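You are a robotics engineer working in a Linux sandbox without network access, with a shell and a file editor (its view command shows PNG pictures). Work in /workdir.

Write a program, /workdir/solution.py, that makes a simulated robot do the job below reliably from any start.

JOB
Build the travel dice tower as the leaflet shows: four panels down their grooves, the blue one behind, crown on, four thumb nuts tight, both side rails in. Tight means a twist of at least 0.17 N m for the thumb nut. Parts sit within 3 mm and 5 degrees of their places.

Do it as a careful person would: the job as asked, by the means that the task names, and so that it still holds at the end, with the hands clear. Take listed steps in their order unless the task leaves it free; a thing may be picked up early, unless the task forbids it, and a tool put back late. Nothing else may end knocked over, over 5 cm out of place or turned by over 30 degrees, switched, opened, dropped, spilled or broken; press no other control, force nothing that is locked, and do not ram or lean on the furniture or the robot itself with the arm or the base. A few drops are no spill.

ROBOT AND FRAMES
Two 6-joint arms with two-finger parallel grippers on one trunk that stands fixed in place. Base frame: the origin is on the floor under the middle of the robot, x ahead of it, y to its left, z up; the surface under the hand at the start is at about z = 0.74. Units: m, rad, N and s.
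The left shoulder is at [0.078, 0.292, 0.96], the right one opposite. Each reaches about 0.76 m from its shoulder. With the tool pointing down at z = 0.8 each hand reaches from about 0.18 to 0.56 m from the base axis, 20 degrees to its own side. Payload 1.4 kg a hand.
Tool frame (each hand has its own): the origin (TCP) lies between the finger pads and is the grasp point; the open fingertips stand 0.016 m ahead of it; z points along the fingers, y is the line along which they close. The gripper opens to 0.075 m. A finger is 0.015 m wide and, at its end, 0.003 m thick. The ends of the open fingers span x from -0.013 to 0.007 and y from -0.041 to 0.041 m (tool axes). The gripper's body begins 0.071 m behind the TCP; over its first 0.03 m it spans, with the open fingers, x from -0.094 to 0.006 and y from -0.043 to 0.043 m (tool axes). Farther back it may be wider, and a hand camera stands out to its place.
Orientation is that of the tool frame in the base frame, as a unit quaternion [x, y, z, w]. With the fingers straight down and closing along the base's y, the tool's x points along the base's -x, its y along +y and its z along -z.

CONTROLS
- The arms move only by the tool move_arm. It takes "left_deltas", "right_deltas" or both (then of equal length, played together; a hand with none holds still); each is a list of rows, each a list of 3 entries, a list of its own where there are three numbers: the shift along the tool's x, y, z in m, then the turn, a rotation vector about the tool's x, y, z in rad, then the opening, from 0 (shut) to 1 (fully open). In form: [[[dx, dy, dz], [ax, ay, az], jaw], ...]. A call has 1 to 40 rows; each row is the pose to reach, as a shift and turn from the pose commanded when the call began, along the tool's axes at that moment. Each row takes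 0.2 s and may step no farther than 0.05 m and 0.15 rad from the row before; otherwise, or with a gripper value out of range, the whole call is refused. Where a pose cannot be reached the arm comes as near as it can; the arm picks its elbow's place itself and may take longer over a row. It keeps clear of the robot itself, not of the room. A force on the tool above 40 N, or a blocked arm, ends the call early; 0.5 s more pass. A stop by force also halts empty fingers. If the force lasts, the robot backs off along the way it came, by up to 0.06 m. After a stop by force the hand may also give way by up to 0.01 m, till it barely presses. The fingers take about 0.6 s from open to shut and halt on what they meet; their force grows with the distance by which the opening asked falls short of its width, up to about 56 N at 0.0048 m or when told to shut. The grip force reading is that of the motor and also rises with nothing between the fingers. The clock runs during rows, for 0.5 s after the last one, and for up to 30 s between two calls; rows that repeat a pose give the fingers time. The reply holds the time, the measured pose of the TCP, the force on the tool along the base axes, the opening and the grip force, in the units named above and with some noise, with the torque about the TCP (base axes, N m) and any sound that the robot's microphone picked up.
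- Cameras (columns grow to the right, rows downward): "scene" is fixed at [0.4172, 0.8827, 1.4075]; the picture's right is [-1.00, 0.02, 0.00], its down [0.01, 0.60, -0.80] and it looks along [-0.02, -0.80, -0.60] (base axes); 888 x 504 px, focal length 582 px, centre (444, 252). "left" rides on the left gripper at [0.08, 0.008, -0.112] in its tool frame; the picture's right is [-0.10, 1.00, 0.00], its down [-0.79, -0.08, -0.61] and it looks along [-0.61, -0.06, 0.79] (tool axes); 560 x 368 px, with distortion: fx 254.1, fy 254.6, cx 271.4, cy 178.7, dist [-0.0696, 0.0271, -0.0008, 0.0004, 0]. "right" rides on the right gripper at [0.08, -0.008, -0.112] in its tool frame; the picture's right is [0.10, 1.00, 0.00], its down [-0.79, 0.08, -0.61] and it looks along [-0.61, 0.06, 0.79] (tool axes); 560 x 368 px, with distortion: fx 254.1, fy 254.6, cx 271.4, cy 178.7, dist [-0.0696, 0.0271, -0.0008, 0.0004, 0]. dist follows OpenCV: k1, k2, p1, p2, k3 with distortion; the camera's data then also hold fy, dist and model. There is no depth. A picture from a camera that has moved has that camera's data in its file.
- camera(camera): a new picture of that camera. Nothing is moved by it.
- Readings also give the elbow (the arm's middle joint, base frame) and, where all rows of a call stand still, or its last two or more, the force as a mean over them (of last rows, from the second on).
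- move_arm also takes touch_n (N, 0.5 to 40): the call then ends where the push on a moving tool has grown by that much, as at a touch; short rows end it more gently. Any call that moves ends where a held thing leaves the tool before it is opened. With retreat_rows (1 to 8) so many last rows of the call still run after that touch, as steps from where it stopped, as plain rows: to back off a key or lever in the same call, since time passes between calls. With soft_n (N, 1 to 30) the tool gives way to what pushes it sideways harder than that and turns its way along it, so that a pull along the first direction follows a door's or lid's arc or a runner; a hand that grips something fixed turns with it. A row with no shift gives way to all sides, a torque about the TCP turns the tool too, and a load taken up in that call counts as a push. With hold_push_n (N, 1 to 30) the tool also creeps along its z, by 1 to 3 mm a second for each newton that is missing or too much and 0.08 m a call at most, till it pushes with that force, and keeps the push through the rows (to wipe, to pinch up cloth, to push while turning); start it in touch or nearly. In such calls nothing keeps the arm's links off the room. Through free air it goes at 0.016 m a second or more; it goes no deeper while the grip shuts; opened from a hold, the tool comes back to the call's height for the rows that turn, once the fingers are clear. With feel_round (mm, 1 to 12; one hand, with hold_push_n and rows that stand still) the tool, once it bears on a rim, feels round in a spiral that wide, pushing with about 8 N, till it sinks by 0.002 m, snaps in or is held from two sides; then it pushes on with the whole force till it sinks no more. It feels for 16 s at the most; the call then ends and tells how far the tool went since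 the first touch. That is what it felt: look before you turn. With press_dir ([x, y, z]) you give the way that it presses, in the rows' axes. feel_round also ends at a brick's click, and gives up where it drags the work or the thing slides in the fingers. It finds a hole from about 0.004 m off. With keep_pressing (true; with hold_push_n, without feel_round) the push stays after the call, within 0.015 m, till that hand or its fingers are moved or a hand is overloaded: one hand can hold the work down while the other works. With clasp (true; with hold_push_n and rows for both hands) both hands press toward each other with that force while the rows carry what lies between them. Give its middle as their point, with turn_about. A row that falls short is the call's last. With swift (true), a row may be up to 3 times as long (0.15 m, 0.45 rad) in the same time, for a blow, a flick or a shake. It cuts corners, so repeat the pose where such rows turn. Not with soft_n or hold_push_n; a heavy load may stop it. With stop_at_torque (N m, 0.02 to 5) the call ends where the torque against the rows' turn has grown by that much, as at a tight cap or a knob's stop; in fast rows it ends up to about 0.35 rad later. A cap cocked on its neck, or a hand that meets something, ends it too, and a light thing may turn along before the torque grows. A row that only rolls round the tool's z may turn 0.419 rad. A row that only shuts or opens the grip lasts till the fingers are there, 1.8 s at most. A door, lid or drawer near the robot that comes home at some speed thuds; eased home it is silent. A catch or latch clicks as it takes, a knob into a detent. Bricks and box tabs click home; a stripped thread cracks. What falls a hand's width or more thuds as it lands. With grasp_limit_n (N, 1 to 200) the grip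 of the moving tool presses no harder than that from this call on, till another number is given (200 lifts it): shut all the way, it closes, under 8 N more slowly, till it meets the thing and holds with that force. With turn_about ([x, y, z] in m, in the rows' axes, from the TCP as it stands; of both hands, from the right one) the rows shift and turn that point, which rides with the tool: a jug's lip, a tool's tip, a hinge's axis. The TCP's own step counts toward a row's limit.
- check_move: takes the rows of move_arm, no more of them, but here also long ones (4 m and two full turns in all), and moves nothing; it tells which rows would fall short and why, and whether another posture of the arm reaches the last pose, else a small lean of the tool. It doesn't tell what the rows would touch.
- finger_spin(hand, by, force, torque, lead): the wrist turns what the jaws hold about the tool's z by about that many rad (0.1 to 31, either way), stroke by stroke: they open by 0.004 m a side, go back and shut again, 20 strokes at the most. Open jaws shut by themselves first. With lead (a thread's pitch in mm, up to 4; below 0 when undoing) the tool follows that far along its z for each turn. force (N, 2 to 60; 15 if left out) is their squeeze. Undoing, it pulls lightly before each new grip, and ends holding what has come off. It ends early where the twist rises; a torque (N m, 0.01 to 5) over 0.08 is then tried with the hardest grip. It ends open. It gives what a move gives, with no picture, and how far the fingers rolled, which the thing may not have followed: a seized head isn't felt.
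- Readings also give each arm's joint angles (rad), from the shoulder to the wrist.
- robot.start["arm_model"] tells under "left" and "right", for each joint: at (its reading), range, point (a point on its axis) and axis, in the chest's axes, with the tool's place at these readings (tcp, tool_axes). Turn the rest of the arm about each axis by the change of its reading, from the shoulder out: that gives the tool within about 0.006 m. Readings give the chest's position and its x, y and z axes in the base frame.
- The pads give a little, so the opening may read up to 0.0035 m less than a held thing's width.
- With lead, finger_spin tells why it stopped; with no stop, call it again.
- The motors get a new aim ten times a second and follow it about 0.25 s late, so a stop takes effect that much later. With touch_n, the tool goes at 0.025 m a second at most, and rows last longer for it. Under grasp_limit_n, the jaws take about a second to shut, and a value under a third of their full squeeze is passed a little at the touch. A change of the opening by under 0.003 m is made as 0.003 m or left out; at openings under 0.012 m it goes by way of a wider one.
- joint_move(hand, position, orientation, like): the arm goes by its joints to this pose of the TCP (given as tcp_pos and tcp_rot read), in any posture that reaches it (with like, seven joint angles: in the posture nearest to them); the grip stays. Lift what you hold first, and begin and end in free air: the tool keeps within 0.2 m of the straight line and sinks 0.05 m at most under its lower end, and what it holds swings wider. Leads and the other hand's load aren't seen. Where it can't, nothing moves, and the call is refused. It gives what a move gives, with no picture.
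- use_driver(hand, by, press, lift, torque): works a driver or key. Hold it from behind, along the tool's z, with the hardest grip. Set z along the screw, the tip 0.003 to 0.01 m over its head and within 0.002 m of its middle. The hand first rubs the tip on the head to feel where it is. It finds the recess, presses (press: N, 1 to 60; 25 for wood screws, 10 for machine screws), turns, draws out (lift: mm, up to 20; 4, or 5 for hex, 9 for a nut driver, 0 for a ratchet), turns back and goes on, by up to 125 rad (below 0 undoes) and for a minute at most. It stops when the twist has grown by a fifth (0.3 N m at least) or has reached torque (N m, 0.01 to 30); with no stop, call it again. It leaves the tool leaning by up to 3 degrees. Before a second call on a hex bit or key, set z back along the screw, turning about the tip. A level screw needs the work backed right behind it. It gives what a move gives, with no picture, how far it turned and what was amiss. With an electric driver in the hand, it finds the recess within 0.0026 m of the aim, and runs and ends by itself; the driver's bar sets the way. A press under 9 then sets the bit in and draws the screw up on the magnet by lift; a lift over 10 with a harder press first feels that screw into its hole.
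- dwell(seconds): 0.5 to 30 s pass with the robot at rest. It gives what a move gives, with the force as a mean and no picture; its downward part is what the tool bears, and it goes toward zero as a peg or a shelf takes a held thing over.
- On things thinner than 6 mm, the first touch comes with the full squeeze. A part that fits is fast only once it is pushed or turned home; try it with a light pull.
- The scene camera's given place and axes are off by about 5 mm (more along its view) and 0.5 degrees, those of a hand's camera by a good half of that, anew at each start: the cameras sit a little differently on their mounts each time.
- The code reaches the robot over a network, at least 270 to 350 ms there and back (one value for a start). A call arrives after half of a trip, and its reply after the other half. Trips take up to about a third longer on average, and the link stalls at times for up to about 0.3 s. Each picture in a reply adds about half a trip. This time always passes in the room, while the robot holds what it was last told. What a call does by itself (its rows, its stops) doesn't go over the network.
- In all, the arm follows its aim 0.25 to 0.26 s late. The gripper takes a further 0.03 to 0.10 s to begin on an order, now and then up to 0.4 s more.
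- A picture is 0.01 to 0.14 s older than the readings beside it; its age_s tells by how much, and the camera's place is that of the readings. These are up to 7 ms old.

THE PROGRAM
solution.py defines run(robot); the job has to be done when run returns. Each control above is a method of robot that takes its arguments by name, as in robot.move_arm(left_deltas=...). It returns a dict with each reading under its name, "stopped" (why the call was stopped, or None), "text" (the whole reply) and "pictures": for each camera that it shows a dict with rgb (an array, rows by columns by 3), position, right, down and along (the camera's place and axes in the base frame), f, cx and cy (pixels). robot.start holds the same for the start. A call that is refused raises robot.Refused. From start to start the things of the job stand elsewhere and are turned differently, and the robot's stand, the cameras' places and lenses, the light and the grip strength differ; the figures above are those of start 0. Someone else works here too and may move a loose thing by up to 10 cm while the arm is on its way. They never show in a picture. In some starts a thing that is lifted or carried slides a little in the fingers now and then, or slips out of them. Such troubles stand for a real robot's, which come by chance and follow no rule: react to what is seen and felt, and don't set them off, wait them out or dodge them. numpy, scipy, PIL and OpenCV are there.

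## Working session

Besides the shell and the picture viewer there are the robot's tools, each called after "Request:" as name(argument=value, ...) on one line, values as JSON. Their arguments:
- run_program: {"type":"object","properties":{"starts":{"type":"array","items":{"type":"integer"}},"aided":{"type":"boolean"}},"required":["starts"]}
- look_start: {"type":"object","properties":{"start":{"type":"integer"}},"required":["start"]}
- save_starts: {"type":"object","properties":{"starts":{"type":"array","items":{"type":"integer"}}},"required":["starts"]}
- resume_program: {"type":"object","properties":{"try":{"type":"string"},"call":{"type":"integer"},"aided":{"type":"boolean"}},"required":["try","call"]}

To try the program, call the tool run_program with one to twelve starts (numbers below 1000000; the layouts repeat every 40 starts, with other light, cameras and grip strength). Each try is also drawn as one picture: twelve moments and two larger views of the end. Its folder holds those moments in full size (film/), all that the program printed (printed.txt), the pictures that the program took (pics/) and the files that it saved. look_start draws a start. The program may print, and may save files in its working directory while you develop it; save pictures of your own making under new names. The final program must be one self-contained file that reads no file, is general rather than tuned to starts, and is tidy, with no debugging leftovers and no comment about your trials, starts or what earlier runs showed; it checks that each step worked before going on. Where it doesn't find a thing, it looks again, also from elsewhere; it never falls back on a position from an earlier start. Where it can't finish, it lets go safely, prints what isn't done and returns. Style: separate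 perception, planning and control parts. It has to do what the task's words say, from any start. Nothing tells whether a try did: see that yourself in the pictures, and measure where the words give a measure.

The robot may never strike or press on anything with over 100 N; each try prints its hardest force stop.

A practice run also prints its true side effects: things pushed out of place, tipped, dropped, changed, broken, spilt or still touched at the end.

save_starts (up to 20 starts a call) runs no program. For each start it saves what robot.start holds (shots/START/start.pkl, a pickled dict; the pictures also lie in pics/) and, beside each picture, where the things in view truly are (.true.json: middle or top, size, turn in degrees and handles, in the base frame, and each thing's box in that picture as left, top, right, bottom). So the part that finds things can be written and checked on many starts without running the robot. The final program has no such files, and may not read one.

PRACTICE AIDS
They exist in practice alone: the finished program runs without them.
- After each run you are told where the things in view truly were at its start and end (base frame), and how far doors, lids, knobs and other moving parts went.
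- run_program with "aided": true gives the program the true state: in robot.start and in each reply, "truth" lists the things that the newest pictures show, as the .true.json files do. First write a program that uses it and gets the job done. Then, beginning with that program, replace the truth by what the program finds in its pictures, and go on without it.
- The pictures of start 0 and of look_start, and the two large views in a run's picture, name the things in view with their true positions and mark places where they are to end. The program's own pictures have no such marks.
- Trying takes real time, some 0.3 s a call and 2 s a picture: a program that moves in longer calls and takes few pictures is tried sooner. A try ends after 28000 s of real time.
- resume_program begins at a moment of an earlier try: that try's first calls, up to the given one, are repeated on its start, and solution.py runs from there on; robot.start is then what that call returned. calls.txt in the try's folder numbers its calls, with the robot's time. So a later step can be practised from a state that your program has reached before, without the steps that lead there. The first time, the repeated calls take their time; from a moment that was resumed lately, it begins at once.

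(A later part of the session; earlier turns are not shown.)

```bash
cd /workdir && cat src/60_planning.py
```

```text
# ======================================================================
# Planning
# ======================================================================

ROBOT_BODY = [box((-300, 175), (-420, 420), (815, 872)), box((-300, 80), (-130, 130), (0, 1700)),
              box((0, 120), (240, 360), (870, 1010)), box((0, 120), (-240, -360), (870, 1010))]
SPARE_REACH = 10 * MM


def surroundings(world):
    """The table, the robot's body, and the room behind and beside the kit that the hands stay out of."""
    boxes = ROBOT_BODY + [box((-1000, 2000), (-2000, 2000), (0, TABLE / MM)), box((-1000, 2000), (-650, -2000), (0, 2000))]
    if 'tray' in world.known():
        tray = pose(None, world.pose('tray')[:3, 3])
        boxes += [box((0, 300), (-250, 300), (0, 330), tray @ shift(0.15) @ turn('y', 0.35)),
                  box((-1000, 1000), (-380, -2000), (0, 1000), tray)]
    if 'stand' in world.known():
        boxes.append(box((110, 400), (130, 450), (0, 150), pose(None, world.pose('stand')[:3, 3])))
    if not {'frame', 'stand', 'tray'} <= set(world.known()):
        boxes.append(box((200, 700), (-600, 600), (0, 925)))
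    return Solid(boxes)


def load_balls(shape, T, spacing=9 * MM):
    """Small balls along the edges of a shape that has the pose T."""
    _, keep = np.unique(np.rint(shape.points / spacing), axis=0, return_index=True)
    return np.column_stack([apply(T, shape.points[keep]), np.full(len(keep), 1 * MM)])


class Room:
    """What one hand and its load have to keep clear of.

    `partner` holds joint readings that the other arm will pass; False leaves that arm out.
    """

    FAR = 0.06

    def __init__(self, world, hand, but=(), opening=None, partner=()):
        self.world, self.hand, self.fixed = world, hand, surroundings(world)
        self.things = [(inv(world.pose(name)), world.things[name].shape) for name in world.known()
                       if world.root(name) != hand and name not in but]
        self.balls = hand_balls(world.opening[hand] if opening is None else opening)
        for name in world.known():
            if world.root(name) == hand and name not in but:
                self.balls = np.vstack([self.balls, load_balls(world.things[name].shape, world.relative(name, hand))])
        self.partner, other = None, OTHER[hand]
        if partner is not False:
            P, radii = arm_balls(world.chain(other, np.array([world.q[other], *partner])), hand_balls(world.opening[other]))
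            self.partner = P.reshape(-1, 3), np.tile(radii, len(P))

    def ball_gaps(self, P, radii):
        gap = np.minimum(self.fixed.distance(P) - radii, self.FAR)
        radii = np.broadcast_to(radii, gap.shape)
        for into, shape in self.things:
            local = apply(into, P)
            near = np.linalg.norm(np.maximum(np.abs(local - shape.middle) - shape.extent, 0), axis=-1) - radii < gap
            if near.any():
                gap[near] = np.minimum(gap[near], shape.distance(local[near]) - radii[near])
        return gap

    def gaps(self, q):
        """The least free space round the arm, for a stack of joint readings."""
        P, radii = arm_balls(self.world.chain(self.hand, q), self.balls)
        gap = self.ball_gaps(P, radii).min(1)
        if self.partner is not None:
            Q, others = self.partner
            square = (P * P).sum(2)[..., None] + (Q * Q).sum(1) - 2 * P @ Q.T
            gap = np.minimum(gap, (np.sqrt(np.maximum(square, 0)) - radii[:, None] - others).min((1, 2)) - 12 * MM)
        return gap


def joint_line(a, b, step=0.04):
    return np.linspace(a, b, int(np.abs((b - a) * [1.3, 1.3, 1, 0.8, 0.8, 0.5]).max() / step) + 2)


def find_path(room, start, goal, rng, margin=20 * MM):
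    """Joint readings along a free way from start to goal, or None. It may be tight only near its ends."""
    ends = np.array([start, goal])
    end_gaps, end_slack = room.gaps(ends), min(slack_of(ends).min(), SPARE_REACH / 2)

    def free(q):
        away = np.linalg.norm(q[:, None] - ends, axis=2)
        need = np.minimum(margin, (np.minimum(end_gaps, margin) - 1.5 * MM + 0.04 * away).min(1))
        return (room.gaps(q) >= need) & (slack_of(q) >= end_slack - 1e-4)

    nodes, checked = ends, {}
    for count in (0, 30, 100, 300, 600):
        if count:
            along = rng.choice([0, 1, 0.5], count) * 0.8 + 0.2 * rng.random(count)
            q = start + along[:, None] * (goal - start)
            q += rng.standard_normal((count, 6)) * rng.choice([0.12, 0.3, 0.6], (count, 1))
            q[:, 1] -= 0.3 * rng.random(count)
            nodes = np.vstack([nodes, q[free(q)]])
        cost = np.linalg.norm(nodes[:, None] - nodes, axis=2)
        cost = cost + 0.15 * cost ** 2 + 0.1
        for _ in range(60):
            way = shortest_way(cost, [edge for edge, ok in checked.items() if not ok])
            if way is None:
                break
            for edge in zip(way, way[1:]):
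                if edge not in checked:
                    checked[edge] = checked[edge[::-1]] = free(joint_line(*nodes[list(edge)])).all()
                if not checked[edge]:
                    break
            else:
                return nodes[way]
    return None


def shortest_way(cost, blocked):
    """The cheapest way from node 0 to node 1."""
    cost = cost.copy()
    for edge in blocked:
        cost[edge] = 0
    before = dijkstra(cost, indices=0, return_predecessors=True)[1]
    way = [1]
    while way[-1] > 0:
        way.append(int(before[way[-1]]))
    return way[::-1] if way[-1] == 0 else None


def choose_view(world, hand, groups, distances, unlike=(), partner=(), count=1500):
    """Joint readings from which a hand's camera sees each group of points well.

    `unlike` holds earlier places of a camera, which the new one should differ from.
    """
    rng, view, room = world.rng, world.latest[hand], Room(world, hand, partner=partner)
    middle = np.mean([P.mean(0) for P in groups], 0)
    toward = middle - shoulder(hand)[:3, 3]
    yaw = math.atan2(toward[1], toward[0]) + rng.uniform(-1.5, 1.5, count)
    T = hand_down(yaw, rng.uniform(-0.5, 1.3, count)) @ turn('x', rng.uniform(-0.6, 0.6, count))
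    ray = np.column_stack([rng.uniform(-0.25, 0.25, count), rng.uniform(-0.42, -0.2, count), np.ones(count)])
    aimed = apply(world.camera_in_tool(hand), ray * rng.uniform(*distances, (count, 1)))
    T[:, :3, 3] = middle - (T[:, :3, :3] @ aimed[..., None])[..., 0]
    q, slack = world.joints_for(hand, T)
    T, q = T[slack > SPARE_REACH][:250], q[slack > SPARE_REACH][:250]
    free = room.gaps(q) > 22 * MM if len(q) else []
    screens, ranked = world.screens(hand), []
    for camera, joints in zip(T[free][:60] @ world.camera_in_tool(hand), q[free][:60]):
        eye, score = camera[:3, 3], -0.1 * np.linalg.norm(joints - world.q[hand])
        for P in groups:
            seen = view.shows(apply(inv(camera), P))
            seen[seen] = ~screens.hides(eye, P[seen])
            score += math.log(seen.mean() + 0.01) / len(groups)
        way = (eye - middle) / np.linalg.norm(eye - middle)
        score -= 0.6 * math.log(np.linalg.norm(eye - middle)) + 2 * max(0, 0.35 - way[2])
        for earlier in unlike:
            score -= ramp(way @ (earlier - middle) / np.linalg.norm(earlier - middle), 0.7, 1.0)
        ranked.append((score, joints))
    return [joints for _, joints in sorted(ranked, key=lambda entry: -entry[0])[:4]]


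def marks_of(world, name, near=None, reach=0.07, count=50):
    """Some points on a thing's edges, in the room; with `near`, those round that point."""
    P = apply(world.pose(name), world.things[name].shape.points)
    if near is not None:
        away = np.linalg.norm(P - near, axis=1)
        P = P[away <= max(reach, np.sort(away)[min(count, len(P) - 1)])]
    return P[world.rng.permutation(len(P))[:count]]


# ---------------------------------------------------------------------- grips

def kind_of(name):
    return 'panel' if name in PANELS else name.split()[0]


WIDTH = {'panel': 5 * MM, 'crown': 28 * MM, 'nut': 23.4 * MM, 'rail': 10 * MM, 'frame': 20 * MM}
MARGIN = {'panel': 22 * MM, 'crown': 20 * MM, 'nut': 18 * MM, 'rail': 20 * MM, 'frame': 22 * MM}


def over_tips(pitch):
    """How far the TCP lies above the fingertips' lowest corner."""
    return (16 * np.cos(pitch) + np.maximum(10 * np.sin(pitch), -5 * np.sin(pitch))) * MM


def grips_for(name):
    """Tool poses in a part's own axes, and what each costs against the plainest one."""
    kind, halves, quarters = kind_of(name), [0, math.pi], np.arange(4) * math.pi / 2
    if kind == 'panel':
        x, yaw, pitch = lattice(span(-28, 28, 9) * MM, halves, np.arange(-0.9, 1.25, 0.1)).T
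        G = shift(x, 0, PANEL_HEIGHT[name] * MM - 23 * MM + over_tips(pitch)) @ hand_down(yaw, pitch)
    elif kind == 'crown':
        bar, x, yaw, pitch = lattice(quarters, [0.0], halves, np.arange(-0.3, 0.65, 0.1)).T
        G = turn('z', bar) @ shift(x, POST * MM, 2 * MM + over_tips(pitch)) @ hand_down(yaw, pitch)
    elif kind == 'rail':
        x, yaw, pitch = lattice(span(-30, 30, 7) * MM, halves, np.arange(-0.7, 0.85, 0.1)).T
        G = shift(x, 0, 11 * MM + over_tips(pitch)) @ hand_down(yaw, pitch)
    else:
        stud, yaw, pitch = lattice(range(4), quarters, np.arange(-0.75, 1.25, 0.15)).T
        u, v = np.array(STUDS)[stud.astype(int)].T * MM
        G = shift(u, v, (POST_TOP - 22) * MM) @ hand_down(yaw, pitch)
        x = 4 * np.abs(u + 0.0095) + 0.02 * (np.abs(np.cos(yaw)) < 0.5)
    return G, 0.008 * np.abs(pitch) + 0.15 * np.abs(x)


def entering(name, side, reach, across, height, tilt=0.0, yaw=0.0):
    """A panel's or rail's pose against its seat, by the foot's corner that leads.

    That corner lies `reach` mm from the middle toward `side`, `across` mm off the seat's plane and `height` mm
    over the mouth. The other corner is raised by `tilt` and swung outward by `yaw`.
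    """
    half, mouth = (PANEL_HALF, PANEL_HEIGHT[name]) if name in PANELS else (RAIL_HALF, BASE_TOP - SLOT_FLOOR)
    return (shift(side * np.asarray(reach) * MM, np.asarray(across) * MM, (mouth + np.asarray(height)) * MM)
            @ turn('z', -side * np.asarray(yaw)) @ turn('y', side * np.asarray(tilt)) @ shift(-side * half * MM))


def ways_in(name, seat):
    """The ways a part can go to its seat: (seat, leading side, half turned, the poses it passes in the frame)."""
    if name == 'crown':
        return [(seat @ turn('z', k * math.pi / 2), 0, 1, shift(0, 0, [0, 0.03])) for k in range(4)]
    ways = []
    for side, flip in itertools.product((-1, 1), (1,) if name in PANEL_RAMP else (1, -1)):
        if name in PANELS:
            passes = [np.eye(4), entering(name, side, 30, 25 * flip, 9, 0.1, 0.14 * flip),
                      entering(name, side, 31, 0, 9, 0.1, 0.14 * flip), entering(name, side, 44, 0, 0, 0.1)]
        else:
            passes = [np.eye(4), entering(name, side, 40, 0, 20, 0.1)]
        ways.append((seat @ turn('z', (flip < 0) * math.pi), side, flip, np.array(passes)))
    return ways


def built_before(world, name):
    """The tower, in the frame's axes, as it stands when a part's turn comes."""
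    seats = {**PANEL_SEAT, 'crown': CROWN_SEAT, **dict(zip(NUTS, NUT_SEATS))}
    boxes = list(world.things['frame'].shape.boxes)
    for earlier in itertools.takewhile(lambda n: n != name, seats):
        boxes += world.things[earlier].shape.placed(seats[earlier])
    return Solid(boxes)


def rate_pickups(world, hand, name, G):
    """For each grip, how well a part can be taken where it lies (m of reach and room to spare)."""
    T = world.pose(name) @ G
    q, slack = world.joints_for(hand, T)
    slack = np.minimum(slack, world.joints_for(hand, shift(0, 0, 0.045) @ T)[1])
    kind, near = kind_of(name), slack > 0
    if near.any():
        room = Room(world, hand, [name], WIDTH[kind] + MARGIN[kind], partner=False)
        P, radii = arm_balls(world.chain(hand, q[near]), room.balls)
        gaps = room.ball_gaps(P, radii)
        tips = np.r_[np.zeros(9, bool), room.balls[:, 2] > -0.02]
        slack[near] = np.minimum(slack[near], np.minimum(8 * gaps[:, tips].min(1) + 0.03, 3 * gaps[:, ~tips].min(1) - 0.01))
    return slack


def rate_plans(world, hand, name, seat, frames, held=None):
    """For each pose of the frame: the best rating of a part's move, and its grip and way in."""
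    G, cost = grips_for(name) if held is None else (held[None], np.zeros(1))
    rating = np.minimum(rate_pickups(world, hand, name, G) if held is None else np.ones(1), 0.04)
    tower, balls = built_before(world, name), hand_balls(WIDTH[kind_of(name)] + 9 * MM)
    balls = balls[balls[:, 2] < 0] if name == 'crown' else balls
    best, plans = np.full(len(frames), -1.0), [None] * len(frames)
    for way in ways_in(name, seat):
        room = (tower.distance(apply(way[0] @ G, balls[:, :3])) - balls[:, 3]).min(1)
        usable = np.flatnonzero((rating > 0) & (room > 0) | (held is not None))
        if len(usable):
            slack = world.joints_for(hand, frames[:, None, None] @ (way[0] @ way[3])[:, None] @ G[usable])[1].min(1)
            total = np.minimum(slack, np.minimum(rating, 8 * room)[usable])
            pick = (total - 0.5 * cost[usable]).argmax(1)
            for k, g in enumerate(pick):
                if total[k, g] - 0.5 * cost[usable[g]] > best[k]:
                    best[k], plans[k] = total[k, g] - 0.5 * cost[usable[g]], (G[usable[g]], way[:3])
    return best, plans


def nut_grip(yaw, pitch):
    return shift(0, 0, 3.5 * MM + over_tips(pitch)) @ hand_down(yaw, pitch)


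def rate_turning(world, hand, nuts, pitches=(0.0, 0.2, 0.4, 0.6)):
    """For poses of a nut: the reach left over in a quarter turn, for each pitch and each middle yaw."""
    yaws = np.arange(24) * math.pi / 12
    pitch, yaw = lattice(pitches, yaws).T
    slack = world.joints_for(hand, shift(*(nuts[:, :3, 3] + (0, 0, 0.008)).T)[:, None] @ nut_grip(yaw, pitch))[1]
    slack = slack.reshape(len(nuts), len(pitches), len(yaws))
    return np.min([np.roll(slack, k, 2) for k in range(-3, 4)], 0)


# ---------------------------------------------------------------------- the frame's place

FRAME_RIM = np.vstack([lattice(span(-120, 120, 13), [-68, 68], [8]), lattice([-120, 120], span(-68, 68, 8), [8])]) * MM


def frame_room(world, frames):
    """The free space round the frame's base at these poses."""
    boxes = [b for name in ('stand', 'tray') for b in world.things[name].shape.placed(world.pose(name))]
    return Solid(boxes).distance(apply(frames, FRAME_RIM)).min(-1)


def rate_frames(world, frames):
    """The reach left over in the hardest step of the job, for these poses of the frame."""
    ratings = [rate_plans(world, 'left', name, PANEL_SEAT[name], frames)[0] for name in PANELS]
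    ratings.append(rate_plans(world, 'right', 'crown', CROWN_SEAT, frames)[0])
    ratings += [rate_plans(world, 'right', name, seat, frames)[0] for name, seat in zip(RAILS, RAIL_SEATS)]
    for seat in NUT_SEATS:
        left, right = (rate_turning(world, hand, frames @ seat).max((1, 2)) for hand in SIDE)
        ratings.append(np.minimum(np.maximum(left - 0.005, right), 0.025 + 0.1 * np.clip(right, 0, 0.03)))
    return np.min(ratings, 0) + 0.1 * np.mean(ratings, 0)


def choose_frame_place(world):
    """A place between stand and tray, near the table's edge, from which all steps are in reach."""
    middle = (world.pose('stand')[1, 3] + world.pose('tray')[1, 3]) / 2
    back, y, yaw = lattice([0, 0.03], middle + np.arange(-0.04, 0.07, 0.012), np.radians(np.arange(-120, -59, 10))).T
    frames = flat(0 * y, y, TABLE, yaw)
    frames[:, 0, 3] = max(world.table_edge + 4 * MM, 0.225) + back - apply(frames, FRAME_RIM)[..., 0].min(1)
    room = frame_room(world, frames)
    frames = frames[room >= min(15 * MM, np.sort(room)[-5])]
    return frames[rate_frames(world, frames).argmax()]


def frame_way(world, goal):
    """Poses that take the frame to the goal: to a spot with room, round, and on."""
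    start = world.pose('frame')
    a, b = (np.array([T[0, 3], T[1, 3], yaw_of(T)]) for T in (start, goal))
    b[2] = a[2] + wrap(b[2] - a[2])
    middle = (world.pose('stand')[1, 3] + world.pose('tray')[1, 3]) / 2
    spots = lattice(world.table_edge + np.arange(0.11, 0.3, 0.02), middle + np.arange(-0.03, 0.05, 0.006))
    spots = spots[spots[:, 0] > 0.3]
    best = -np.inf, None
    for stations in [[a, b]] + [[a, (*spot, a[2] + lead * (b[2] - a[2])), (*spot, b[2] - 0.15 * (b[2] - a[2])), b]
                                for spot in spots for lead in (0, 0.3)]:
        legs = [np.linspace(p, r, int(np.linalg.norm((r - p) * (1, 1, 0.12)) / 0.01) + 2)[1:]
                for p, r in zip(np.array(stations), np.array(stations)[1:])]
        x, y, yaw = np.vstack(legs).T
        frames = flat(x, y, TABLE, yaw)
        room = np.minimum(frame_room(world, frames), apply(frames, FRAME_RIM)[..., 0].min(1) - max(world.table_edge - 0.02, 0.2))
        score = -np.sum(ramp(-room, -0.025, 0.01) ** 3) - 0.02 * len(frames) - 1.0 * x.max()
        best = max(best, (score, frames), key=lambda entry: entry[0])
    return best[1]


def choose_frame_grip(world, way):
    """The hand and the grip on a post that take the frame farthest along its way, and how far."""
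    G, cost = grips_for('frame')
    balls = hand_balls(WIDTH['frame'] + MARGIN['frame'])
    clear = (world.things['frame'].shape.distance(apply(G, balls[:, :3])) - balls[:, 3]).min(1) > 4 * MM
    G, cost, options = G[clear], cost[clear], []
    poses = np.concatenate([world.pose('frame')[None], way])
    for hand in SIDE:
        room = Room(world, hand, ['frame'], WIDTH['frame'], partner=False)
        q, slack = world.joints_for(hand, shift(0, 0, 0.02) @ poses[:, None] @ G)
        for g in np.flatnonzero((slack[0] > SPARE_REACH) & (rate_pickups(world, hand, 'frame', G) > 5 * MM)):
            fine = (slack[:, g] > SPARE_REACH) & (room.gaps(q[:, g]) > 0.015)
            count = int(np.argmin(np.r_[fine, False])) - 1
            options += [(count / (1 + 30 * cost[g]), hand, G[g], count)] * (count > 0)
    return max(options, key=lambda option: option[0], default=(0, None, None, 0))[1:]
```

```bash
cd /workdir && cat src/70_control.py src/80_job.py
```

```text
# ======================================================================
# Control
# ======================================================================

class Trouble(Exception):
    """A step went wrong in a way that another try may mend."""


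HOME = {hand: shift(0.28, 0.4 * SIDE[hand], 1.0) @ hand_down(0, 0.1) for hand in SIDE}


class Arms:
    """Moves the arms to true poses. The joints are soft, so each aim is set off by what the arm lagged before."""

    def __init__(self, robot, world):
        self.robot, self.world, self.read = robot, world, {}
        self._note(robot.start)
        self.aim = dict(self.read)
        self.lag = {hand: np.eye(4) for hand in SIDE}
        self.jaw = {hand: OPENING for hand in SIDE}

    def _note(self, reply, moved=None, detour=0.0):
        self.reply = reply
        for hand in SIDE:
            self.read[hand] = pose(Rotation.from_quat(reply[hand + '_tcp_rot']).as_matrix(), reply[hand + '_tcp_pos'])
            self.world.note_joints(hand, solve_joints(hand, self.read[hand])[0], detour * (hand == moved))
            self.world.opening[hand] = reply[hand + '_grip_width']

    def picture(self, hand):
        return self.robot.camera(camera=hand)['pictures'][hand]

    def target(self, hand):
        """The true pose that the tool was last sent to."""
        return self.world.chain(hand, solve_joints(hand, self.aim[hand] @ inv(self.lag[hand]))[0])[6]

    def sync(self, hand):
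        """Takes the place where the tool has come to rest as the one that it was sent to."""
        self.lag[hand] = inv(self.read[hand]) @ self.aim[hand]

    def _send(self, hand, aims, jaws, detour=0.0, **options):
        for first in range(0, len(aims), 40):
            part = list(zip(aims, jaws))[first:first + 40]
            steps = [untwist(inv(self.aim[hand]) @ aim) for aim, _ in part]
            rows = [[d[:3].tolist(), d[3:].tolist(), float(np.clip(jaw / OPENING, 0, 1))] for d, (_, jaw) in zip(steps, part)]
            try:
                reply = self.robot.move_arm(**{hand + '_deltas': rows}, **options)
            except self.robot.Refused as refusal:
                raise Trouble(f'the {hand} arm refused a move: {refusal}')
            self._note(reply, hand, detour)
            self.aim[hand], self.jaw[hand] = part[-1]
            if reply['stopped']:
                self.aim[hand], self.lag[hand] = self.read[hand], np.eye(4)
                raise Trouble(f'the {hand} arm stopped: {reply["stopped"]}')

    def _play(self, hand, q, jaws=None, **options):
        jaws = np.broadcast_to(self.jaw[hand] if jaws is None else jaws, len(q))
        aims, widths = [self.aim[hand]], []
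        for aim, jaw in zip(links(hand, q)[6] @ self.lag[hand], jaws):
            rows = through([aims[-1], aim], 0.048, 0.145)
            aims, widths = aims + rows, widths + [jaw] * len(rows)
        self._send(hand, aims[1:], widths, np.linalg.norm(q - self.world.q[hand], axis=1).max(), **options)

    def follow(self, hand, poses, jaws=None, **options):
        """Takes the tool through true poses, one in each fifth of a second."""
        q, slack = self.world.joints_for(hand, np.array(poses))
        if slack.min() < -3 * MM:
            raise Trouble(f'the {hand} arm does not reach that far')
        self._play(hand, q, jaws, **options)

    def slide(self, hand, *poses, step=12 * MM, jaw=None):
        """Takes the tool along straight ways."""
        self.follow(hand, through([self.target(hand), *poses], step, min(0.12, 10 * step)), jaw)

    def settle(self, hand, T, lever=0.0, within=0.8 * MM, rise=7 * MM):
        """Comes down on a pose, again and again until the readings agree with it."""
        for attempt in range(4):
            self.sync(hand)
            self.follow(hand, through([self.target(hand), shift(0, 0, rise) @ T], 10 * MM, 0.1)
                        + [shift(0, 0, rise * k) @ T for k in (1, 0.7, 0.4, 0.15, 0, 0)])
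            distance, angle = apart(self.world.pose(hand), T)
            if distance + 0.5 * lever * angle < within * (1 + 0.3 * attempt):
                break
        if distance > 6 * MM:
            raise Trouble(f'the {hand} hand does not get to its place')
        self.sync(hand)

    def travel(self, hand, q, but=(), jaw=None):
        """Goes to these joint readings by a free way; False if there is none."""
        room = Room(self.world, hand, but, max(self.world.opening[hand], jaw or 0))
        nodes = None if room.gaps(q[None])[0] < 0 else find_path(room, self.world.q[hand], q, self.world.rng)
        if nodes is None:
            return False
        rows = []
        for a, b in zip(nodes, nodes[1:]):
            line = joint_line(a, b, 0.02)
            tools = links(hand, line)[6]
            pace = np.clip(room.gaps(line)[1:] / 0.04, 0.3, 1)[:, None] * (0.036, 0.13)
            time = np.r_[0, np.cumsum((np.array([apart(A, B) for A, B in zip(tools, tools[1:])]) / pace).max(1))]
            ticks = np.linspace(0, time[-1], math.ceil(time[-1]) + 1)[1:]
            rows += list(np.column_stack([np.interp(ticks, time, joint) for joint in line.T])) + [b]
        self.lag[hand] = np.eye(4)
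        self._play(hand, np.array(rows + [q]), jaw)
        distance, angle = apart(self.aim[hand], self.read[hand])
        if distance > 0.02 or angle > 0.1:
            self.aim[hand] = self.read[hand]
            raise Trouble(f'the {hand} arm fell short')
        self.aim[hand] = between(self.aim[hand], self.read[hand], 3)[0]
        self.sync(hand)
        return True

    def go(self, hand, q, but=(), jaw=None):
        """As travel; the other hand makes way if it must."""
        if not self.travel(hand, q, but, jaw):
            self.park(OTHER[hand])
            if not self.travel(hand, q, but, jaw):
                raise Trouble(f'the {hand} arm has no free way')

    def park(self, hand):
        q = solve_joints(hand, HOME[hand])[0]
        if np.abs(q - self.world.q[hand]).max() > 0.1 and not self.travel(hand, q):
            raise Trouble(f'the {hand} arm has no free way home')

    def grip(self, hand, width, **options):
        self._send(hand, [self.aim[hand]] * 2, [width] * 2, **options)
        return self.world.opening[hand]


# ======================================================================
# The job
# ======================================================================

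NUDGED = (sd6(3, 0.1, 0.05, 1.5),)
SHOVED = NUDGED + (sd6(12, 0.1, 0.05, 6),)


def disc(centre, radius, height):
    P = lattice(span(-1, 1, 7), span(-1, 1, 7), [0])
    return P[np.linalg.norm(P, axis=1) < 1.1] * radius + (centre[0], centre[1], height)


class Builder:
    """The steps of the job and the skills that they share."""

    def __init__(self, robot):
        self.world = World(robot.start)
        self.arms = Arms(robot, self.world)
        self.start_pictures = robot.start['pictures']

    # -- looking

    def look(self, hand, *names, wider=NUDGED):
        """Takes a picture and corrects the poses of these things; tells for each whether it was seen."""
        view = self.world.view(hand, self.arms.picture(hand))
        return [self.world.recognise(view, name, wider) for name in names]

    def face(self, hand, groups, distances, unlike=(), partner=()):
        """Takes a hand to where its camera sees these groups of points."""
        for attempt in range(2):
            for q in choose_view(self.world, hand, groups, distances, unlike, partner):
                if self.arms.travel(hand, q, jaw=OPENING):
                    return self.world.camera(hand)[0][:3, 3]
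            if attempt or self.holding(OTHER[hand]):
                raise Trouble(f'the {hand} hand finds no place to look from')
            self.arms.park(OTHER[hand])

    def holding(self, hand):
        return next((name for name in self.world.known() if self.world.things[name].parent == hand), None)

    def inspect(self, hand, name, also=(), unlike=(), wider=NUDGED, tries=3):
        """Looks at a thing from one place after another, until it is seen."""
        eyes, size = list(unlike), self.world.things[name].shape.radius
        for _ in range(tries):
            eyes.append(self.face(hand, [marks_of(self.world, name)], (0.17 + 0.6 * size, 0.22 + size), eyes))
            if self.look(hand, name, *also, wider=wider)[0]:
                return True
        return False

    def find(self, hand, name, centre, reach, shape=None):
        """Searches the table round a point for one of the big things."""
        world, eyes = self.world, []
        for attempt in range(7):
            spot = np.array(centre) + world.rng.uniform(-0.08, 0.08, 2) * (attempt > 0)
            eyes.append(self.face(hand, [disc(spot, 0.15, TABLE + 0.03)], (0.33, 0.45), eyes[-2:]))
            view = world.view(hand, self.arms.picture(hand))
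            for seen in world.scan(view, name, centre, reach, TABLE, shape)[:1]:
                if seen.merit() > 0.52:
                    world.adopt(hand, name, seen, TABLE)
                    if name == 'stand':
                        for panel in PANELS:
                            world.put(panel, 'stand', IN_STAND[panel], sd6(0.5, 0.2, 0.5, 0.3))
                    if self.inspect(hand, name, unlike=eyes[-1:], wider=SHOVED, tries=2):
                        return
                    for wrong in [name] + list(PANELS) * (name == 'stand'):
                        world.forget(wrong)
        raise Trouble(f'the {name} was not found')

    # -- the first look round

    def learn_cameras(self):
        for hand in SIDE:
            picture = self.start_pictures[hand]
            for attempt in range(4):
                if self.world.learn_mount(hand, picture):
                    break
                self.arms.slide(hand, shift(0, 0.03 * SIDE[hand], 0) @ self.world.pose(hand) @ turn('z', 0.2))
                picture = self.arms.picture(hand)
            self.world.view(hand, picture)

    def survey(self):
        world = self.world
        if 'tray' not in world.known():
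            self.find('right', 'tray', (0.44, -0.28), 0.2)
        if 'stand' not in world.known():
            self.find('left', 'stand', (0.41, 0.3), 0.2, stand_shape(PANELS[:3]))
        self.arms.park('right')
        middle = (world.pose('stand')[:2, 3] + world.pose('tray')[:2, 3]) / 2
        if 'frame' not in world.known():
            self.find('left', 'frame', middle, 0.2)
        self.arms.park('left')
        if not self.inspect('right', 'frame', also=['tray', 'stand'], wider=SHOVED):
            world.forget('frame')
            raise Trouble('the frame is not where it was seen')
        self.find_parts()
        self.arms.park('right')
        front = min(apply(world.pose(name), world.things[name].shape.corners)[:, 0].min() for name in ('stand', 'tray'))
        strip = lattice(front - span(0, 0.13, 5), middle[1] + span(-0.1, 0.1, 5), [TABLE + MM])
        eyes = []
        while len(eyes) < 3 and (not eyes or world.table_edge > max(front - 0.07, 0.22)):
            eyes.append(self.face('left', [strip], (0.26, 0.34), eyes))
            self.look('left', 'frame', 'stand', 'tray')
            world.find_table_edge(world.latest['left'], front, middle[1])

    def find_parts(self):
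        """Searches the tray for the crown, the rails and the nuts whose places are not known."""
        world, eyes = self.world, []
        tray = world.pose('tray')
        for attempt in range(8):
            if all(name in world.known() for name in ('crown',) + RAILS + NUTS):
                return
            spot = apply(tray, world.rng.uniform(-0.08, 0.08, 3) * (attempt > 0))
            eyes.append(self.face('right', [disc(spot, 0.12 if attempt < 2 else 0.07, TABLE + 0.02)], (0.24, 0.32), eyes[-2:]))
            self.look('right', 'tray')
            for names in (('crown',), NUTS, RAILS):
                self.spot_parts(world.latest['right'], names, tray[:2, 3], 0.15, TABLE + TRAY_FLOOR * MM)
        raise Trouble('not all parts were found in the tray')

    def spot_parts(self, view, names, centre, reach, height):
        """Takes what a view shows of like parts, at places that are not taken, as the missing ones."""
        world = self.world
        missing = [name for name in names if name not in world.known()]
        for seen in world.scan(view, missing[0], centre, reach, height, keep=4 + 2 * len(names)) if missing else []:
            shape = world.things[names[0]].shape
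            P = apply(world.camera(view.hand)[0] @ seen.C, 0.8 * shape.points + 0.2 * shape.middle)
            taken = Solid(b for name in world.known() for b in world.things[name].shape.placed(world.pose(name)))
            if missing and seen.merit() > 0.62 and seen.colour > 0.7 and (taken.distance(P) < 0.5 * MM).mean() < 0.05:
                world.adopt(view.hand, missing.pop(0), seen, height)

    # -- taking and letting go

    def stand_off(self, hand, T):
        """Joint readings a little back from a tool pose."""
        poses = np.array([shift(0, 0, up) @ T @ shift(0, 0, -back) for up, back in
                          [(0.012, 0.045), (0.005, 0.04), (0.03, 0.02), (0.042, 0.0), (0.0, 0.03)]])
        q, slack = self.world.joints_for(hand, poses)
        return q[np.minimum(slack, SPARE_REACH / 2).argmax()]

    def take(self, hand, name, grip, also=()):
        """Looks at a thing from just above, goes down on it and shuts the fingers."""
        world, arms, kind = self.world, self.arms, kind_of(name)
        planned = world.pose(name)
        arms.go(hand, self.stand_off(hand, planned @ grip), jaw=OPENING)
        if not self.look(hand, name, *also)[0] or apart(planned, world.pose(name))[0] > 0.012:
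            raise Trouble(f'the {name} is not where it was')
        T = world.pose(name) @ grip
        arms.slide(hand, T @ shift(0, 0, -0.03), jaw=WIDTH[kind] + MARGIN[kind])
        arms.sync(hand)
        arms.slide(hand, T @ shift(0, 0, -0.01), step=7 * MM)
        arms.settle(hand, T, within=1.2 * MM)
        width = arms.grip(hand, 0)
        if not -4 * MM < width - WIDTH[kind] < 2.5 * MM:
            self.let_go(hand, None)
            raise Trouble(f'the fingers missed the {name}')
        world.put(name, hand, self.between_pads(world.relative(name, hand), grip), sd6(1, 1, 0.6, 0.4))

    @staticmethod
    def between_pads(held, grip):
        """A thing's pose in the tool, squared up and centred as the pads make it."""
        off = untwist(held @ grip)
        return twist(off * [1, 0, 1, 0, 1, 0]) @ inv(grip)

    def let_go(self, hand, name, parent=None, sd=sd6(2, 1, 1, 1)):
        """Opens the fingers a little and draws the hand back."""
        world, arms = self.world, self.arms
        if name:
            world.hand_over(name, parent, sd)
        arms.grip(hand, min(world.opening[hand] + 14 * MM, OPENING))
        arms.slide(hand, world.chain(hand, self.stand_off(hand, arms.target(hand)))[6])

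    # -- the frame

    def place_frame(self):
        """Carries the empty frame to where both hands reach it."""
        world = self.world
        goal = choose_frame_place(world)
        for _ in range(8):
            distance, angle = apart(world.pose('frame'), goal)
            if distance < 7 * MM and angle < 0.06:
                return
            way = frame_way(world, goal)
            hand, grip, count = choose_frame_grip(world, way)
            if hand is None:
                raise Trouble('the frame is out of reach')
            self.arms.park(OTHER[hand])
            self.take(hand, 'frame', grip)
            self.carry_frame(hand, way[:count])
            if not self.inspect(hand, 'frame', also=['stand', 'tray'], wider=SHOVED):
                raise Trouble('the frame is not where it was put')
        raise Trouble('the frame does not get to its place')

    def carry_frame(self, hand, way):
        world, arms = self.world, self.arms
        grip, unloaded = inv(world.things['frame'].T), arms.lag[hand]
        raised = shift(0, 0, 9 * MM) @ arms.target(hand)
        for _ in range(4):
            arms.slide(hand, raised, step=4 * MM)
            arms.sync(hand)
            print('lift', untwist(inv(raised) @ world.pose(hand)), untwist(arms.lag[hand]), arms.reply[hand + '_force'])
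        arms.follow(hand, shift(0, 0, 9 * MM) @ way @ grip)
        print('carried', untwist(inv(way[-1]) @ world.pose('frame')))
        arms.sync(hand)
        arms.slide(hand, shift(0, 0, 5 * MM) @ way[-1] @ grip, step=3 * MM)
        arms.lag[hand] = unloaded
        arms.slide(hand, way[-1] @ grip, step=3 * MM)
        print('down', untwist(inv(way[-1]) @ world.pose('frame')))
        T = world.pose('frame')
        world.put('frame', None, flat(T[0, 3], T[1, 3], TABLE, yaw_of(T)), sd6(3, 0.2, 0.05, 1.5))
        self.let_go(hand, None)

    def steps(self):
        return [('learn the cameras', self.learn_cameras), ('find the kit', self.survey), ('set the frame', self.place_frame)]


def run(robot):
    builder = Builder(robot)
    for title, step in builder.steps():
        step()
```

```bash
cd /workdir && cat build.py dev/harness.py show.py dev/off.py dev/t8.py dev/t9.py dev/lay.py; ls runs
```

```text
#!/usr/bin/env python
# build.py final | build.py [stop=TITLE] [resume=RUNDIR:TITLE] [extra=file]
import sys,glob,pickle
a=dict(x.split('=',1) for x in sys.argv[1:] if '=' in x)
src=''.join(open(f).read() for f in sorted(glob.glob('/workdir/src/*.py')))
if 'final' not in sys.argv:
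    res=None
    if 'resume' in a:
        d,t=a['resume'].split(':'); d=glob.glob('/workdir/runs/'+d)[0]; p=d+'/ck_%s.pkl'%t.replace(' ','_'); res=(p,t); print('resume',d,'call',pickle.load(open(p,'rb'))[0])
    src+='\nRESUME=%r\nSTOP_AT=%r\n'%(res,a.get('stop'))+open('/workdir/dev/harness.py').read()
    if 'extra' in a: src+=open(a['extra']).read()
compile(src,'solution.py','exec'); open('/workdir/solution.py','w').write(src)


# ---- dev harness
import pickle as _pk, time as _tm, os as _os, traceback as _tb, copy as _cp
np.set_printoptions(precision=4, suppress=True, linewidth=170)
class _Spy:
    def __init__(s, robot, n=0):
        s._r, s.n, s.start, s.Refused, s.clock, s.log, s.b, s.truth = robot, n, robot.start, robot.Refused, 0, [], None, robot.start.get('truth')
    def __getattr__(s, k):
        f = getattr(s._r, k)
        def g(**kw):
            r = f(**kw); s.n += 1; s.clock = r.get('clock', s.clock); s.truth = r.get('truth') or s.truth
            e = dict(n=s.n, f=k, kw=kw, r={a: b for a, b in r.items() if a not in ('pictures', 'text')}, aim=dict(s.b.arms.aim) if s.b else None)
            if k not in ('camera','move_arm') or r.get('stopped') or 'sound' in r.get('text','') or 'heard' in r.get('text',''): print('#', s.n, k, [l for l in r.get('text','').split('\n') if not l.startswith(('left_','right_','chest','head','clock'))])
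            if k == 'camera' and s.b:
                w = s.b.world
                e['pic'] = {a: b for a, b in r['pictures'][kw['camera']].items() if a != 'rgb'}
                cv2.imwrite('p%04d.png' % s.n, np.ascontiguousarray(r['pictures'][kw['camera']]['rgb'][:, :, ::-1]))
                _pk.dump(dict(e=e, x=w.x, P=w.P, q=w.q, opening=w.opening, mount=w.mount, edge=w.table_edge, things={n: (t.parent, t.T) for n, t in w.things.items()}), open('p%04d.pkl' % s.n, 'wb'))
            s.log.append(e)
            return r
        return g
_SPY = None
_print = print
_LOG = open('log.txt', 'w')
def print(*a, loud=False):
    _print('[%d %.0fs]' % (_SPY.n, _SPY.clock), *a, flush=True, file=_LOG)
    if loud: _print(*a)
_rec = World.recognise
def _rec2(w, view, name, wider=()):
    T0 = w.pose(name); w._seen = []; t = _tm.process_time()
    r = _rec(w, view, name, wider)
    d = apart(T0, w.pose(name))
    if r is not None: print('  see', view.hand[0], name, r, ' '.join(w._seen), 'moved %.1f %.1f' % (d[0] * 1e3, math.degrees(d[1])), '%.1fs' % (_tm.process_time() - t))
    return r
World.recognise = _rec2
_sig = World.sight
def _sig2(w, view, name, *a, **k):
    s = _sig(w, view, name, *a, **k)
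    if hasattr(w, '_seen'): w._seen.append('-' if s is None else '(%.2f n%d c%.1f s%.0f)' % (s.merit(), s.size, s.colour, w.surprise(view.hand, name, s)))
    return s
World.sight = _sig2
_scan = World.scan
def _scan2(w, view, name, *a, **k):
    F = _scan(w, view, name, *a, **k); print('  scan', name, ' '.join('%.2f' % f.merit() for f in F)); return F
World.scan = _scan2
def _save(b, label):
    r, b.arms.robot = b.arms.robot, None; lt = b.world.latest
    b.world.latest = {h: _cp.copy(v) for h, v in lt.items()}
    for v in b.world.latest.values(): v.cache = {}
    _pk.dump((_SPY.n, {k: v for k, v in vars(b).items() if k not in ('world', 'arms')}, {k: v for k, v in vars(b.arms).items() if k != 'world'},
              {k: v for k, v in vars(b.world).items() if k not in ('things', 'fingers', 'latest')}, {h: vars(v) for h, v in b.world.latest.items()},
              {n: (t.parent, t.T) for n, t in b.world.things.items()}), open('ck_%s.pkl' % label.replace(' ', '_'), 'wb'))
    b.arms.robot, b.world.latest = r, lt
def _load(path):
    n, vb, va, vw, lt, th = _pk.load(open(path, 'rb'))
    b = Builder.__new__(Builder); vars(b).update(vb)
    w = b.world = World(_pk.load(open('/workdir/shots/0/start.pkl', 'rb'))); vars(w).update(vw)
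    for h, v in lt.items(): w.latest[h] = View.__new__(View); vars(w.latest[h]).update(v)
    for k, (p, T) in th.items(): w.things[k].parent, w.things[k].T = p, T
    b.arms = Arms.__new__(Arms); vars(b.arms).update(va); b.arms.world = w
    return n, b
def run(robot):
    global _SPY
    _SPY = _Spy(robot)
    if RESUME:
        _SPY.n, b = _load(RESUME[0]); b.arms.robot = _SPY
    else: b = Builder(_SPY)
    _SPY.b = b
    steps = b.steps(); names = [t for t, _ in steps]
    try:
        for title, step in steps[names.index(RESUME[1]) if RESUME else 0:]:
            print('=====', title); _save(b, title)
            if title == STOP_AT: break
            if hasattr(b, 'insist'):
                if not b.insist(title, step): print('NOT DONE', title, loud=True); break
            else: step()
        else: print('ALL DONE', loud=True); _save(b, 'end')
    except Exception as e: print(_tb.format_exc()); _print(title, repr(e))
    finally: _pk.dump(_SPY.log, open('calls.pkl', 'wb'))
# show.py RUNGLOB n1 n2 .. [sc=1] [cols=3] [names=a,b] [raw] [fit] [crop=x0,y0,x1,y1] : overlays of the believed world on picture calls
exec(open('/workdir/dev/off.py').read())
a=dict(x.split('=',1) for x in sys.argv[2:] if '=' in x); ims=[]; ns=[int(x) for x in sys.argv[2:] if x.isdigit()]
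if not ns: ns=[int(f[-8:-4]) for f in sorted(_g.glob('/workdir/runs/'+sys.argv[1]+'/p[0-9]*.png'))]
for n in ns:
    w,v=snap(sys.argv[1],n); names=[k.replace('_',' ') for k in a['names'].split(',')] if 'names' in a else w.known()
    if 'fit' in sys.argv:
        for k in names: print(n,k,w.recognise(v,k,SHOVED))
    crop=tuple(map(int,a['crop'].split(','))) if 'crop' in a else None
    ims.append(draw(v,[] if 'raw' in sys.argv else [m for k in names for m in marks(w,v,k)],int(a.get('sc',1)),crop))
mont(ims,int(a.get('cols',3)),'/workdir/v/m.png',float(a.get('z',1)),ns)
# offline helpers: exec this file
import glob as _g, sys, pickle, time, os
for _f in sorted(_g.glob('/workdir/src/*.py')): exec(compile(open(_f).read(),_f,'exec'))
sys.path.insert(0,'/workdir')
from mont import mont
np.set_printoptions(precision=3,suppress=True,linewidth=190)
def draw(view, items, sc=2, crop=None, gamma=0.7):
    im=(255*np.clip(view.rgb[:,:,::-1]*1.1,0,1)**gamma).astype(np.uint8)
    im[(cv2.dilate(view.free,np.ones((3,3),np.uint8))-view.free)>0]=(255,200,0)
    im=cv2.resize(im,None,fx=sc,fy=sc,interpolation=cv2.INTER_CUBIC)
    for uv,col in items:
        for u,v in (uv+0.5)*sc-0.5:
            if abs(u)<9999 and abs(v)<9999: cv2.circle(im,(int(round(u*16)),int(round(v*16))),11,col,-1,cv2.LINE_AA,4)
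    if crop: im=im[crop[1]*sc:crop[3]*sc,crop[0]*sc:crop[2]*sc]
    return np.ascontiguousarray(im[::-1,::-1])
def marks(w,view,name,C=None,shape=None):
    f=w.fitter(view,name,shape); P,D,uv,n,sh=f.outline(w.expect(view.hand,name)[0] if C is None else C)
    if not len(P): return []
    off,wt=view.nearest_edges(uv,n,2); g=(abs(off)<0.7)&(wt>0)
    return [(uv[g],(0,255,0)),(uv[~g],(0,0,255))]
def overlay(w,view,names=None,**kw): return draw(view,[m for n in (names or w.known()) for m in marks(w,view,n)],**kw)
def start_of(s): return pickle.load(open(f'/workdir/shots/{s}/start.pkl','rb'))
def snap(run,n):
    """World and view as they were at picture call n of a run dir (glob)."""
    d=_g.glob('/workdir/runs/'+run)[0]; S=pickle.load(open(d+'/p%04d.pkl'%n,'rb')); w=World(start_of(0))
    w.x,w.P,w.q,w.opening,w.mount,w.table_edge=S['x'],S['P'],S['q'],S['opening'],S['mount'],S['edge']
    for k,(p,T) in S['things'].items(): w.things[k].parent,w.things[k].T=p,T
    pic=dict(S['e']['pic'],rgb=cv2.imread(d+'/p%04d.png'%n)[:,:,::-1])
    return w,w.view(S['e']['kw']['camera'],pic)
exec(open('/workdir/dev/off.py').read()); from lay import things
# feasibility of frame poses, nominal arms
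def ideal(s):
    w=World(start_of(s)); tr=things(s)
    for n,k in (('frame','tower frame'),('stand','panel stand'),('tray','fittings tray')):
        t=tr[k][0]; w.put(n,None,flat(*t['centre'][:2],TABLE,np.radians(t['yaw'])),sd6(1,1,1,1))
    for p in PANELS: w.put(p,'stand',IN_STAND[p],sd6(1,1,1,1))
    for names,k in ((('crown',),'square crown'),(NUTS,'thumb nut'),(RAILS,'side rail')):
        for n,t in zip(names,tr[k]): w.put(n,None,flat(*t['centre'][:2],TABLE+.006,np.radians(t['yaw'])),sd6(1,1,1,1))
    return w
def sl(h,T): return solve_joints(h,T)[1]
def grid(*a): return lattice(*a).T
def tipz(p): return 16*np.cos(p)+np.where(p>0,10*np.sin(p),-5*np.sin(p))
def clear(shape_list,G,opening):
    B=hand_balls(opening); P=apply(G,B[:,:3]); return (Solid(shape_list).distance(P)-B[:,3]).min(1)
FR=frame_shape(); fr=FR.boxes+[box((x-3,x+3),(y-3,y+3),(150,174)) for x,y in STUDS]
def tower(k): return fr+[b for p in PANELS[:k] for b in panel_boxes(p,PANEL_SEAT[p])]
def analyse(w,Fs):
    out={}
    for k,p in enumerate(PANELS):
        x,yaw,pit=grid([-20,-10,0,10,20],[0,np.pi],np.arange(-.9,.91,.15))
        G=shift(x*MM,0,(PANEL_HEIGHT[p]-5)*MM)@hand_down(yaw,pit)
        pick=np.minimum(sl('left',w.pose(p)@G),sl('left',shift(0,0,.04)@w.pose(p)@G))
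        best=np.full(len(Fs),-1.)
        for flip in ((0,) if k<2 else (0,np.pi)):
            S=PANEL_SEAT[p]@turn('z',flip); ok=(clear(tower(k),S@G,.02)>.002)&(pick>.01)
            if not ok.any(): continue
            up=shift(0,0,(PANEL_HEIGHT[p]+12)*MM)
            v=np.minimum(sl('left',Fs[:,None]@S@G[ok]),sl('left',Fs[:,None]@up@S@G[ok]))
            best=np.maximum(best,np.minimum(v,pick[ok]).max(1))
        out[p]=best
    full=tower(4)+crown_shape().placed(CROWN_SEAT)
    b,yaw,pit=grid(np.arange(4)*np.pi/2,[0,np.pi],np.arange(-.45,.46,.15))
    G=turn('z',b)@shift(0,.045,(1.5+tipz(pit))*MM)@hand_down(yaw,pit)
    pick=sl('right',w.pose('crown')@G); best=np.full(len(Fs),-1.)
    for k in range(4):
        best=np.maximum(best,np.minimum(sl('right',Fs[:,None]@shift(0,0,.03)@CROWN_SEAT@turn('z',k*np.pi/2)@G),pick).max(1))
    out['crown']=best
    yaws=np.radians(np.arange(0,360,10))
    for h,pits in (('right',(0,)),('right',(-.35,0,.35)),('left',(0,)),('left',(-.35,0,.35))):
        best=np.full(len(Fs),1.)
        for S in NUT_SEATS:
            m=np.full(len(Fs),-1.)
            for pit in pits:
                v=sl(h,Fs[:,None]@S@shift(0,0,.03)@hand_down(yaws,pit+0*yaws)); v=np.min([np.roll(v,i,1) for i in range(10)],0).max(1); m=np.maximum(m,v)
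            best=np.minimum(best,m)
        out['nut%s%d'%(h[0],len(pits))]=best
    x,yaw,pit=grid([-30,-15,0,15,30],[0,np.pi],np.arange(-.9,.91,.15)); G=shift(x*MM,0,(10+tipz(pit))*MM)@hand_down(yaw,pit)
    worst=np.full(len(Fs),1.)
    for r in RAILS:
      for S0 in RAIL_SEATS:
        pick=sl('right',w.pose(r)@G); best=np.full(len(Fs),-1.)
        for flip in (0,np.pi):
            S=S0@turn('z',flip); ok=(clear(full,S@G,.025)>.003)
            best=np.maximum(best,np.minimum(sl('right',Fs[:,None]@S@G[ok]),pick[ok]).max(1))
        worst=np.minimum(worst,best)
    out['rails']=worst
    return out
if __name__=='__main__':
  for s in (0,2,3,9,11,17,25,33,35,39):
    w=ideal(s); tray=w.pose('tray')[:3,3]; ob=w.solid(['stand','tray']); print('start',s,'tray',tray[:2],'stand',w.pose('stand')[:2,3])
    rim=np.vstack([lattice(span(-120,120,13),[-68,68],[8]),lattice([-120,120],span(-68,68,8),[8])])*MM
    for front in (.11,.19):
      for yaw in (0,-30,-60,-90,-120,90,180):
        ys=np.arange(-.2,.3,.01); Fs=flat(0*ys,ys,TABLE,np.radians(yaw)+0*ys); Fs[:,0,3]=max(tray[0]-front,.2)-apply(Fs[0],rim)[:,0].min()
        Fs=Fs[ob.distance(apply(Fs,rim)).min(1)>.012]
        if not len(Fs): continue
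        o=analyse(w,Fs); tot=np.min([o[k] for k in PANELS+('crown','nutr3','rails')],0); i=tot.argmax()
        print('  front',front,'yaw',yaw,Fs[i,:2,3],' '.join('%s %d'%(k[:5],1000*v[i]) for k,v in o.items()),'OK' if tot[i]>.01 else '')
exec(open('/workdir/dev/t8.py').read().split("def sl(")[0])
for s in map(int,sys.argv[1:]):
    w=ideal(s); w.table_edge=w.pose('tray')[0,3]-.205; t0=time.time()
    F=choose_frame_place(w); t1=time.time()
    txt='%2d F %.3f %.3f %4d r%3d |'%(s,F[0,3],F[1,3],np.degrees(yaw_of(F)),1000*rate_frames(w,F[None])[0])
    for n,h,S in [(n,'left',PANEL_SEAT[n]) for n in PANELS]+[('crown','right',CROWN_SEAT)]+[(n,'right',S) for n,S in zip(RAILS,RAIL_SEATS)]:
        r,p=rate_plans(w,h,n,S,F[None]); G=p[0][0] if p[0] else np.eye(4)
        txt+=' %s %2d p%3d'%(n[:2],1000*r[0],np.degrees(np.arcsin(G[2,0]))*-1)
    t2=time.time(); legs=[]
    for k in range(5):
        way=frame_way(w,F); h,G,c=choose_frame_grip(w,way); legs.append('%s %d/%d gap%d'%(h and h[0],c,len(way),1000*frame_room(w,way).min()))
        if c<=0: break
        w.things['frame'].T=way[c-1]
        if c==len(way): break
    print(txt,legs,'%.1fs %.1fs'%(t1-t0,time.time()-t2),flush=True)
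import json,pickle,numpy as np
def things(s):
    out={}
    for c in ('scene','left','right'):
        for t in json.load(open(f'/workdir/shots/{s}/pics/000_{c}.true.json'))['things']:
            l=out.setdefault(t['name'],[])
            if not any(np.allclose(t['centre'],u['centre']) for u in l): l.append(t)
    return out
if __name__=='__main__':
  for s in range(40):
    t=things(s); f=lambda n:'(%.2f %5.2f %4d)'%(*t[n][0]['centre'][:2],t[n][0]['yaw']) if n in t else '-'
    print(s,'stand',f('panel stand'),'frame',f('tower frame'),'tray',f('fittings tray'),'crown',f('square crown'),'nuts',' '.join('%.2f,%.2f'%tuple(n['centre'][:2]) for n in t['thumb nut']))
003_start10
004_start11
005_start11
006_start18
007_start11
008_start12
008_start15
008_start17
008_start2
008_start25
008_start28
008_start3
008_start33
008_start35
008_start39
008_start7
008_start9
009_start0
010_start0
010_start11
010_start12
010_start33
```

View /workdir/start0/pics/000_scene.png

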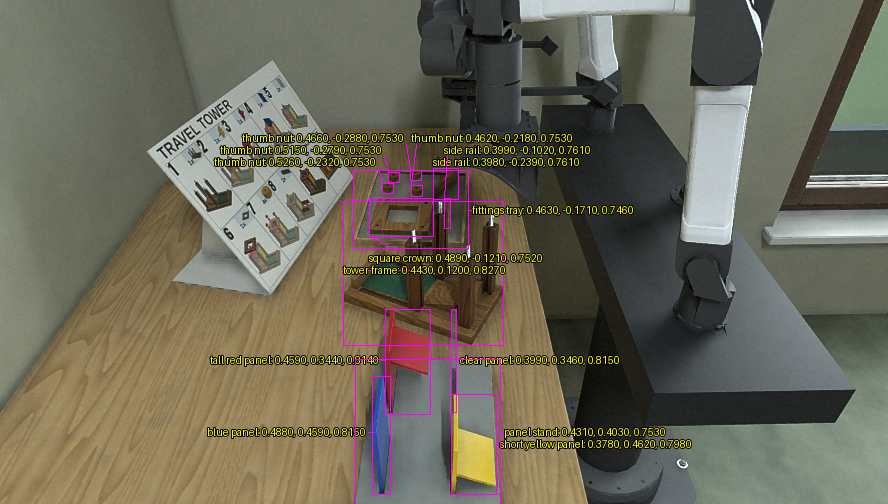

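```bash
cd /workdir && cat runs/010_start33/log.txt | cut -c1-200 | head -80; cat runs/010_start12/log.txt | cut -c1-200 | tail -30; ls runs/010_start11 | head -50
```

```text
calls.pkl
calls.txt
ck_end.pkl
ck_find_the_kit.pkl
ck_learn_the_cameras.pkl
ck_set_the_frame.pkl
film
film.png
p0002.pkl
p0002.png
p0004.pkl
p0004.png
p0006.pkl
p0006.png
p0008.pkl
p0008.png
p0011.pkl
p0011.png
p0013.pkl
p0013.png
p0016.pkl
p0016.png
p0018.pkl
p0018.png
p0020.pkl
p0020.png
p0022.pkl
p0022.png
p0024.pkl
p0024.png
p0027.pkl
p0027.png
p0030.pkl
p0030.png
p0046.pkl
p0046.png
pics
printed.txt
solution.pycat: runs/010_start33/log.txt: No such file or directory
cat: runs/010_start12/log.txt: No such file or directory
```

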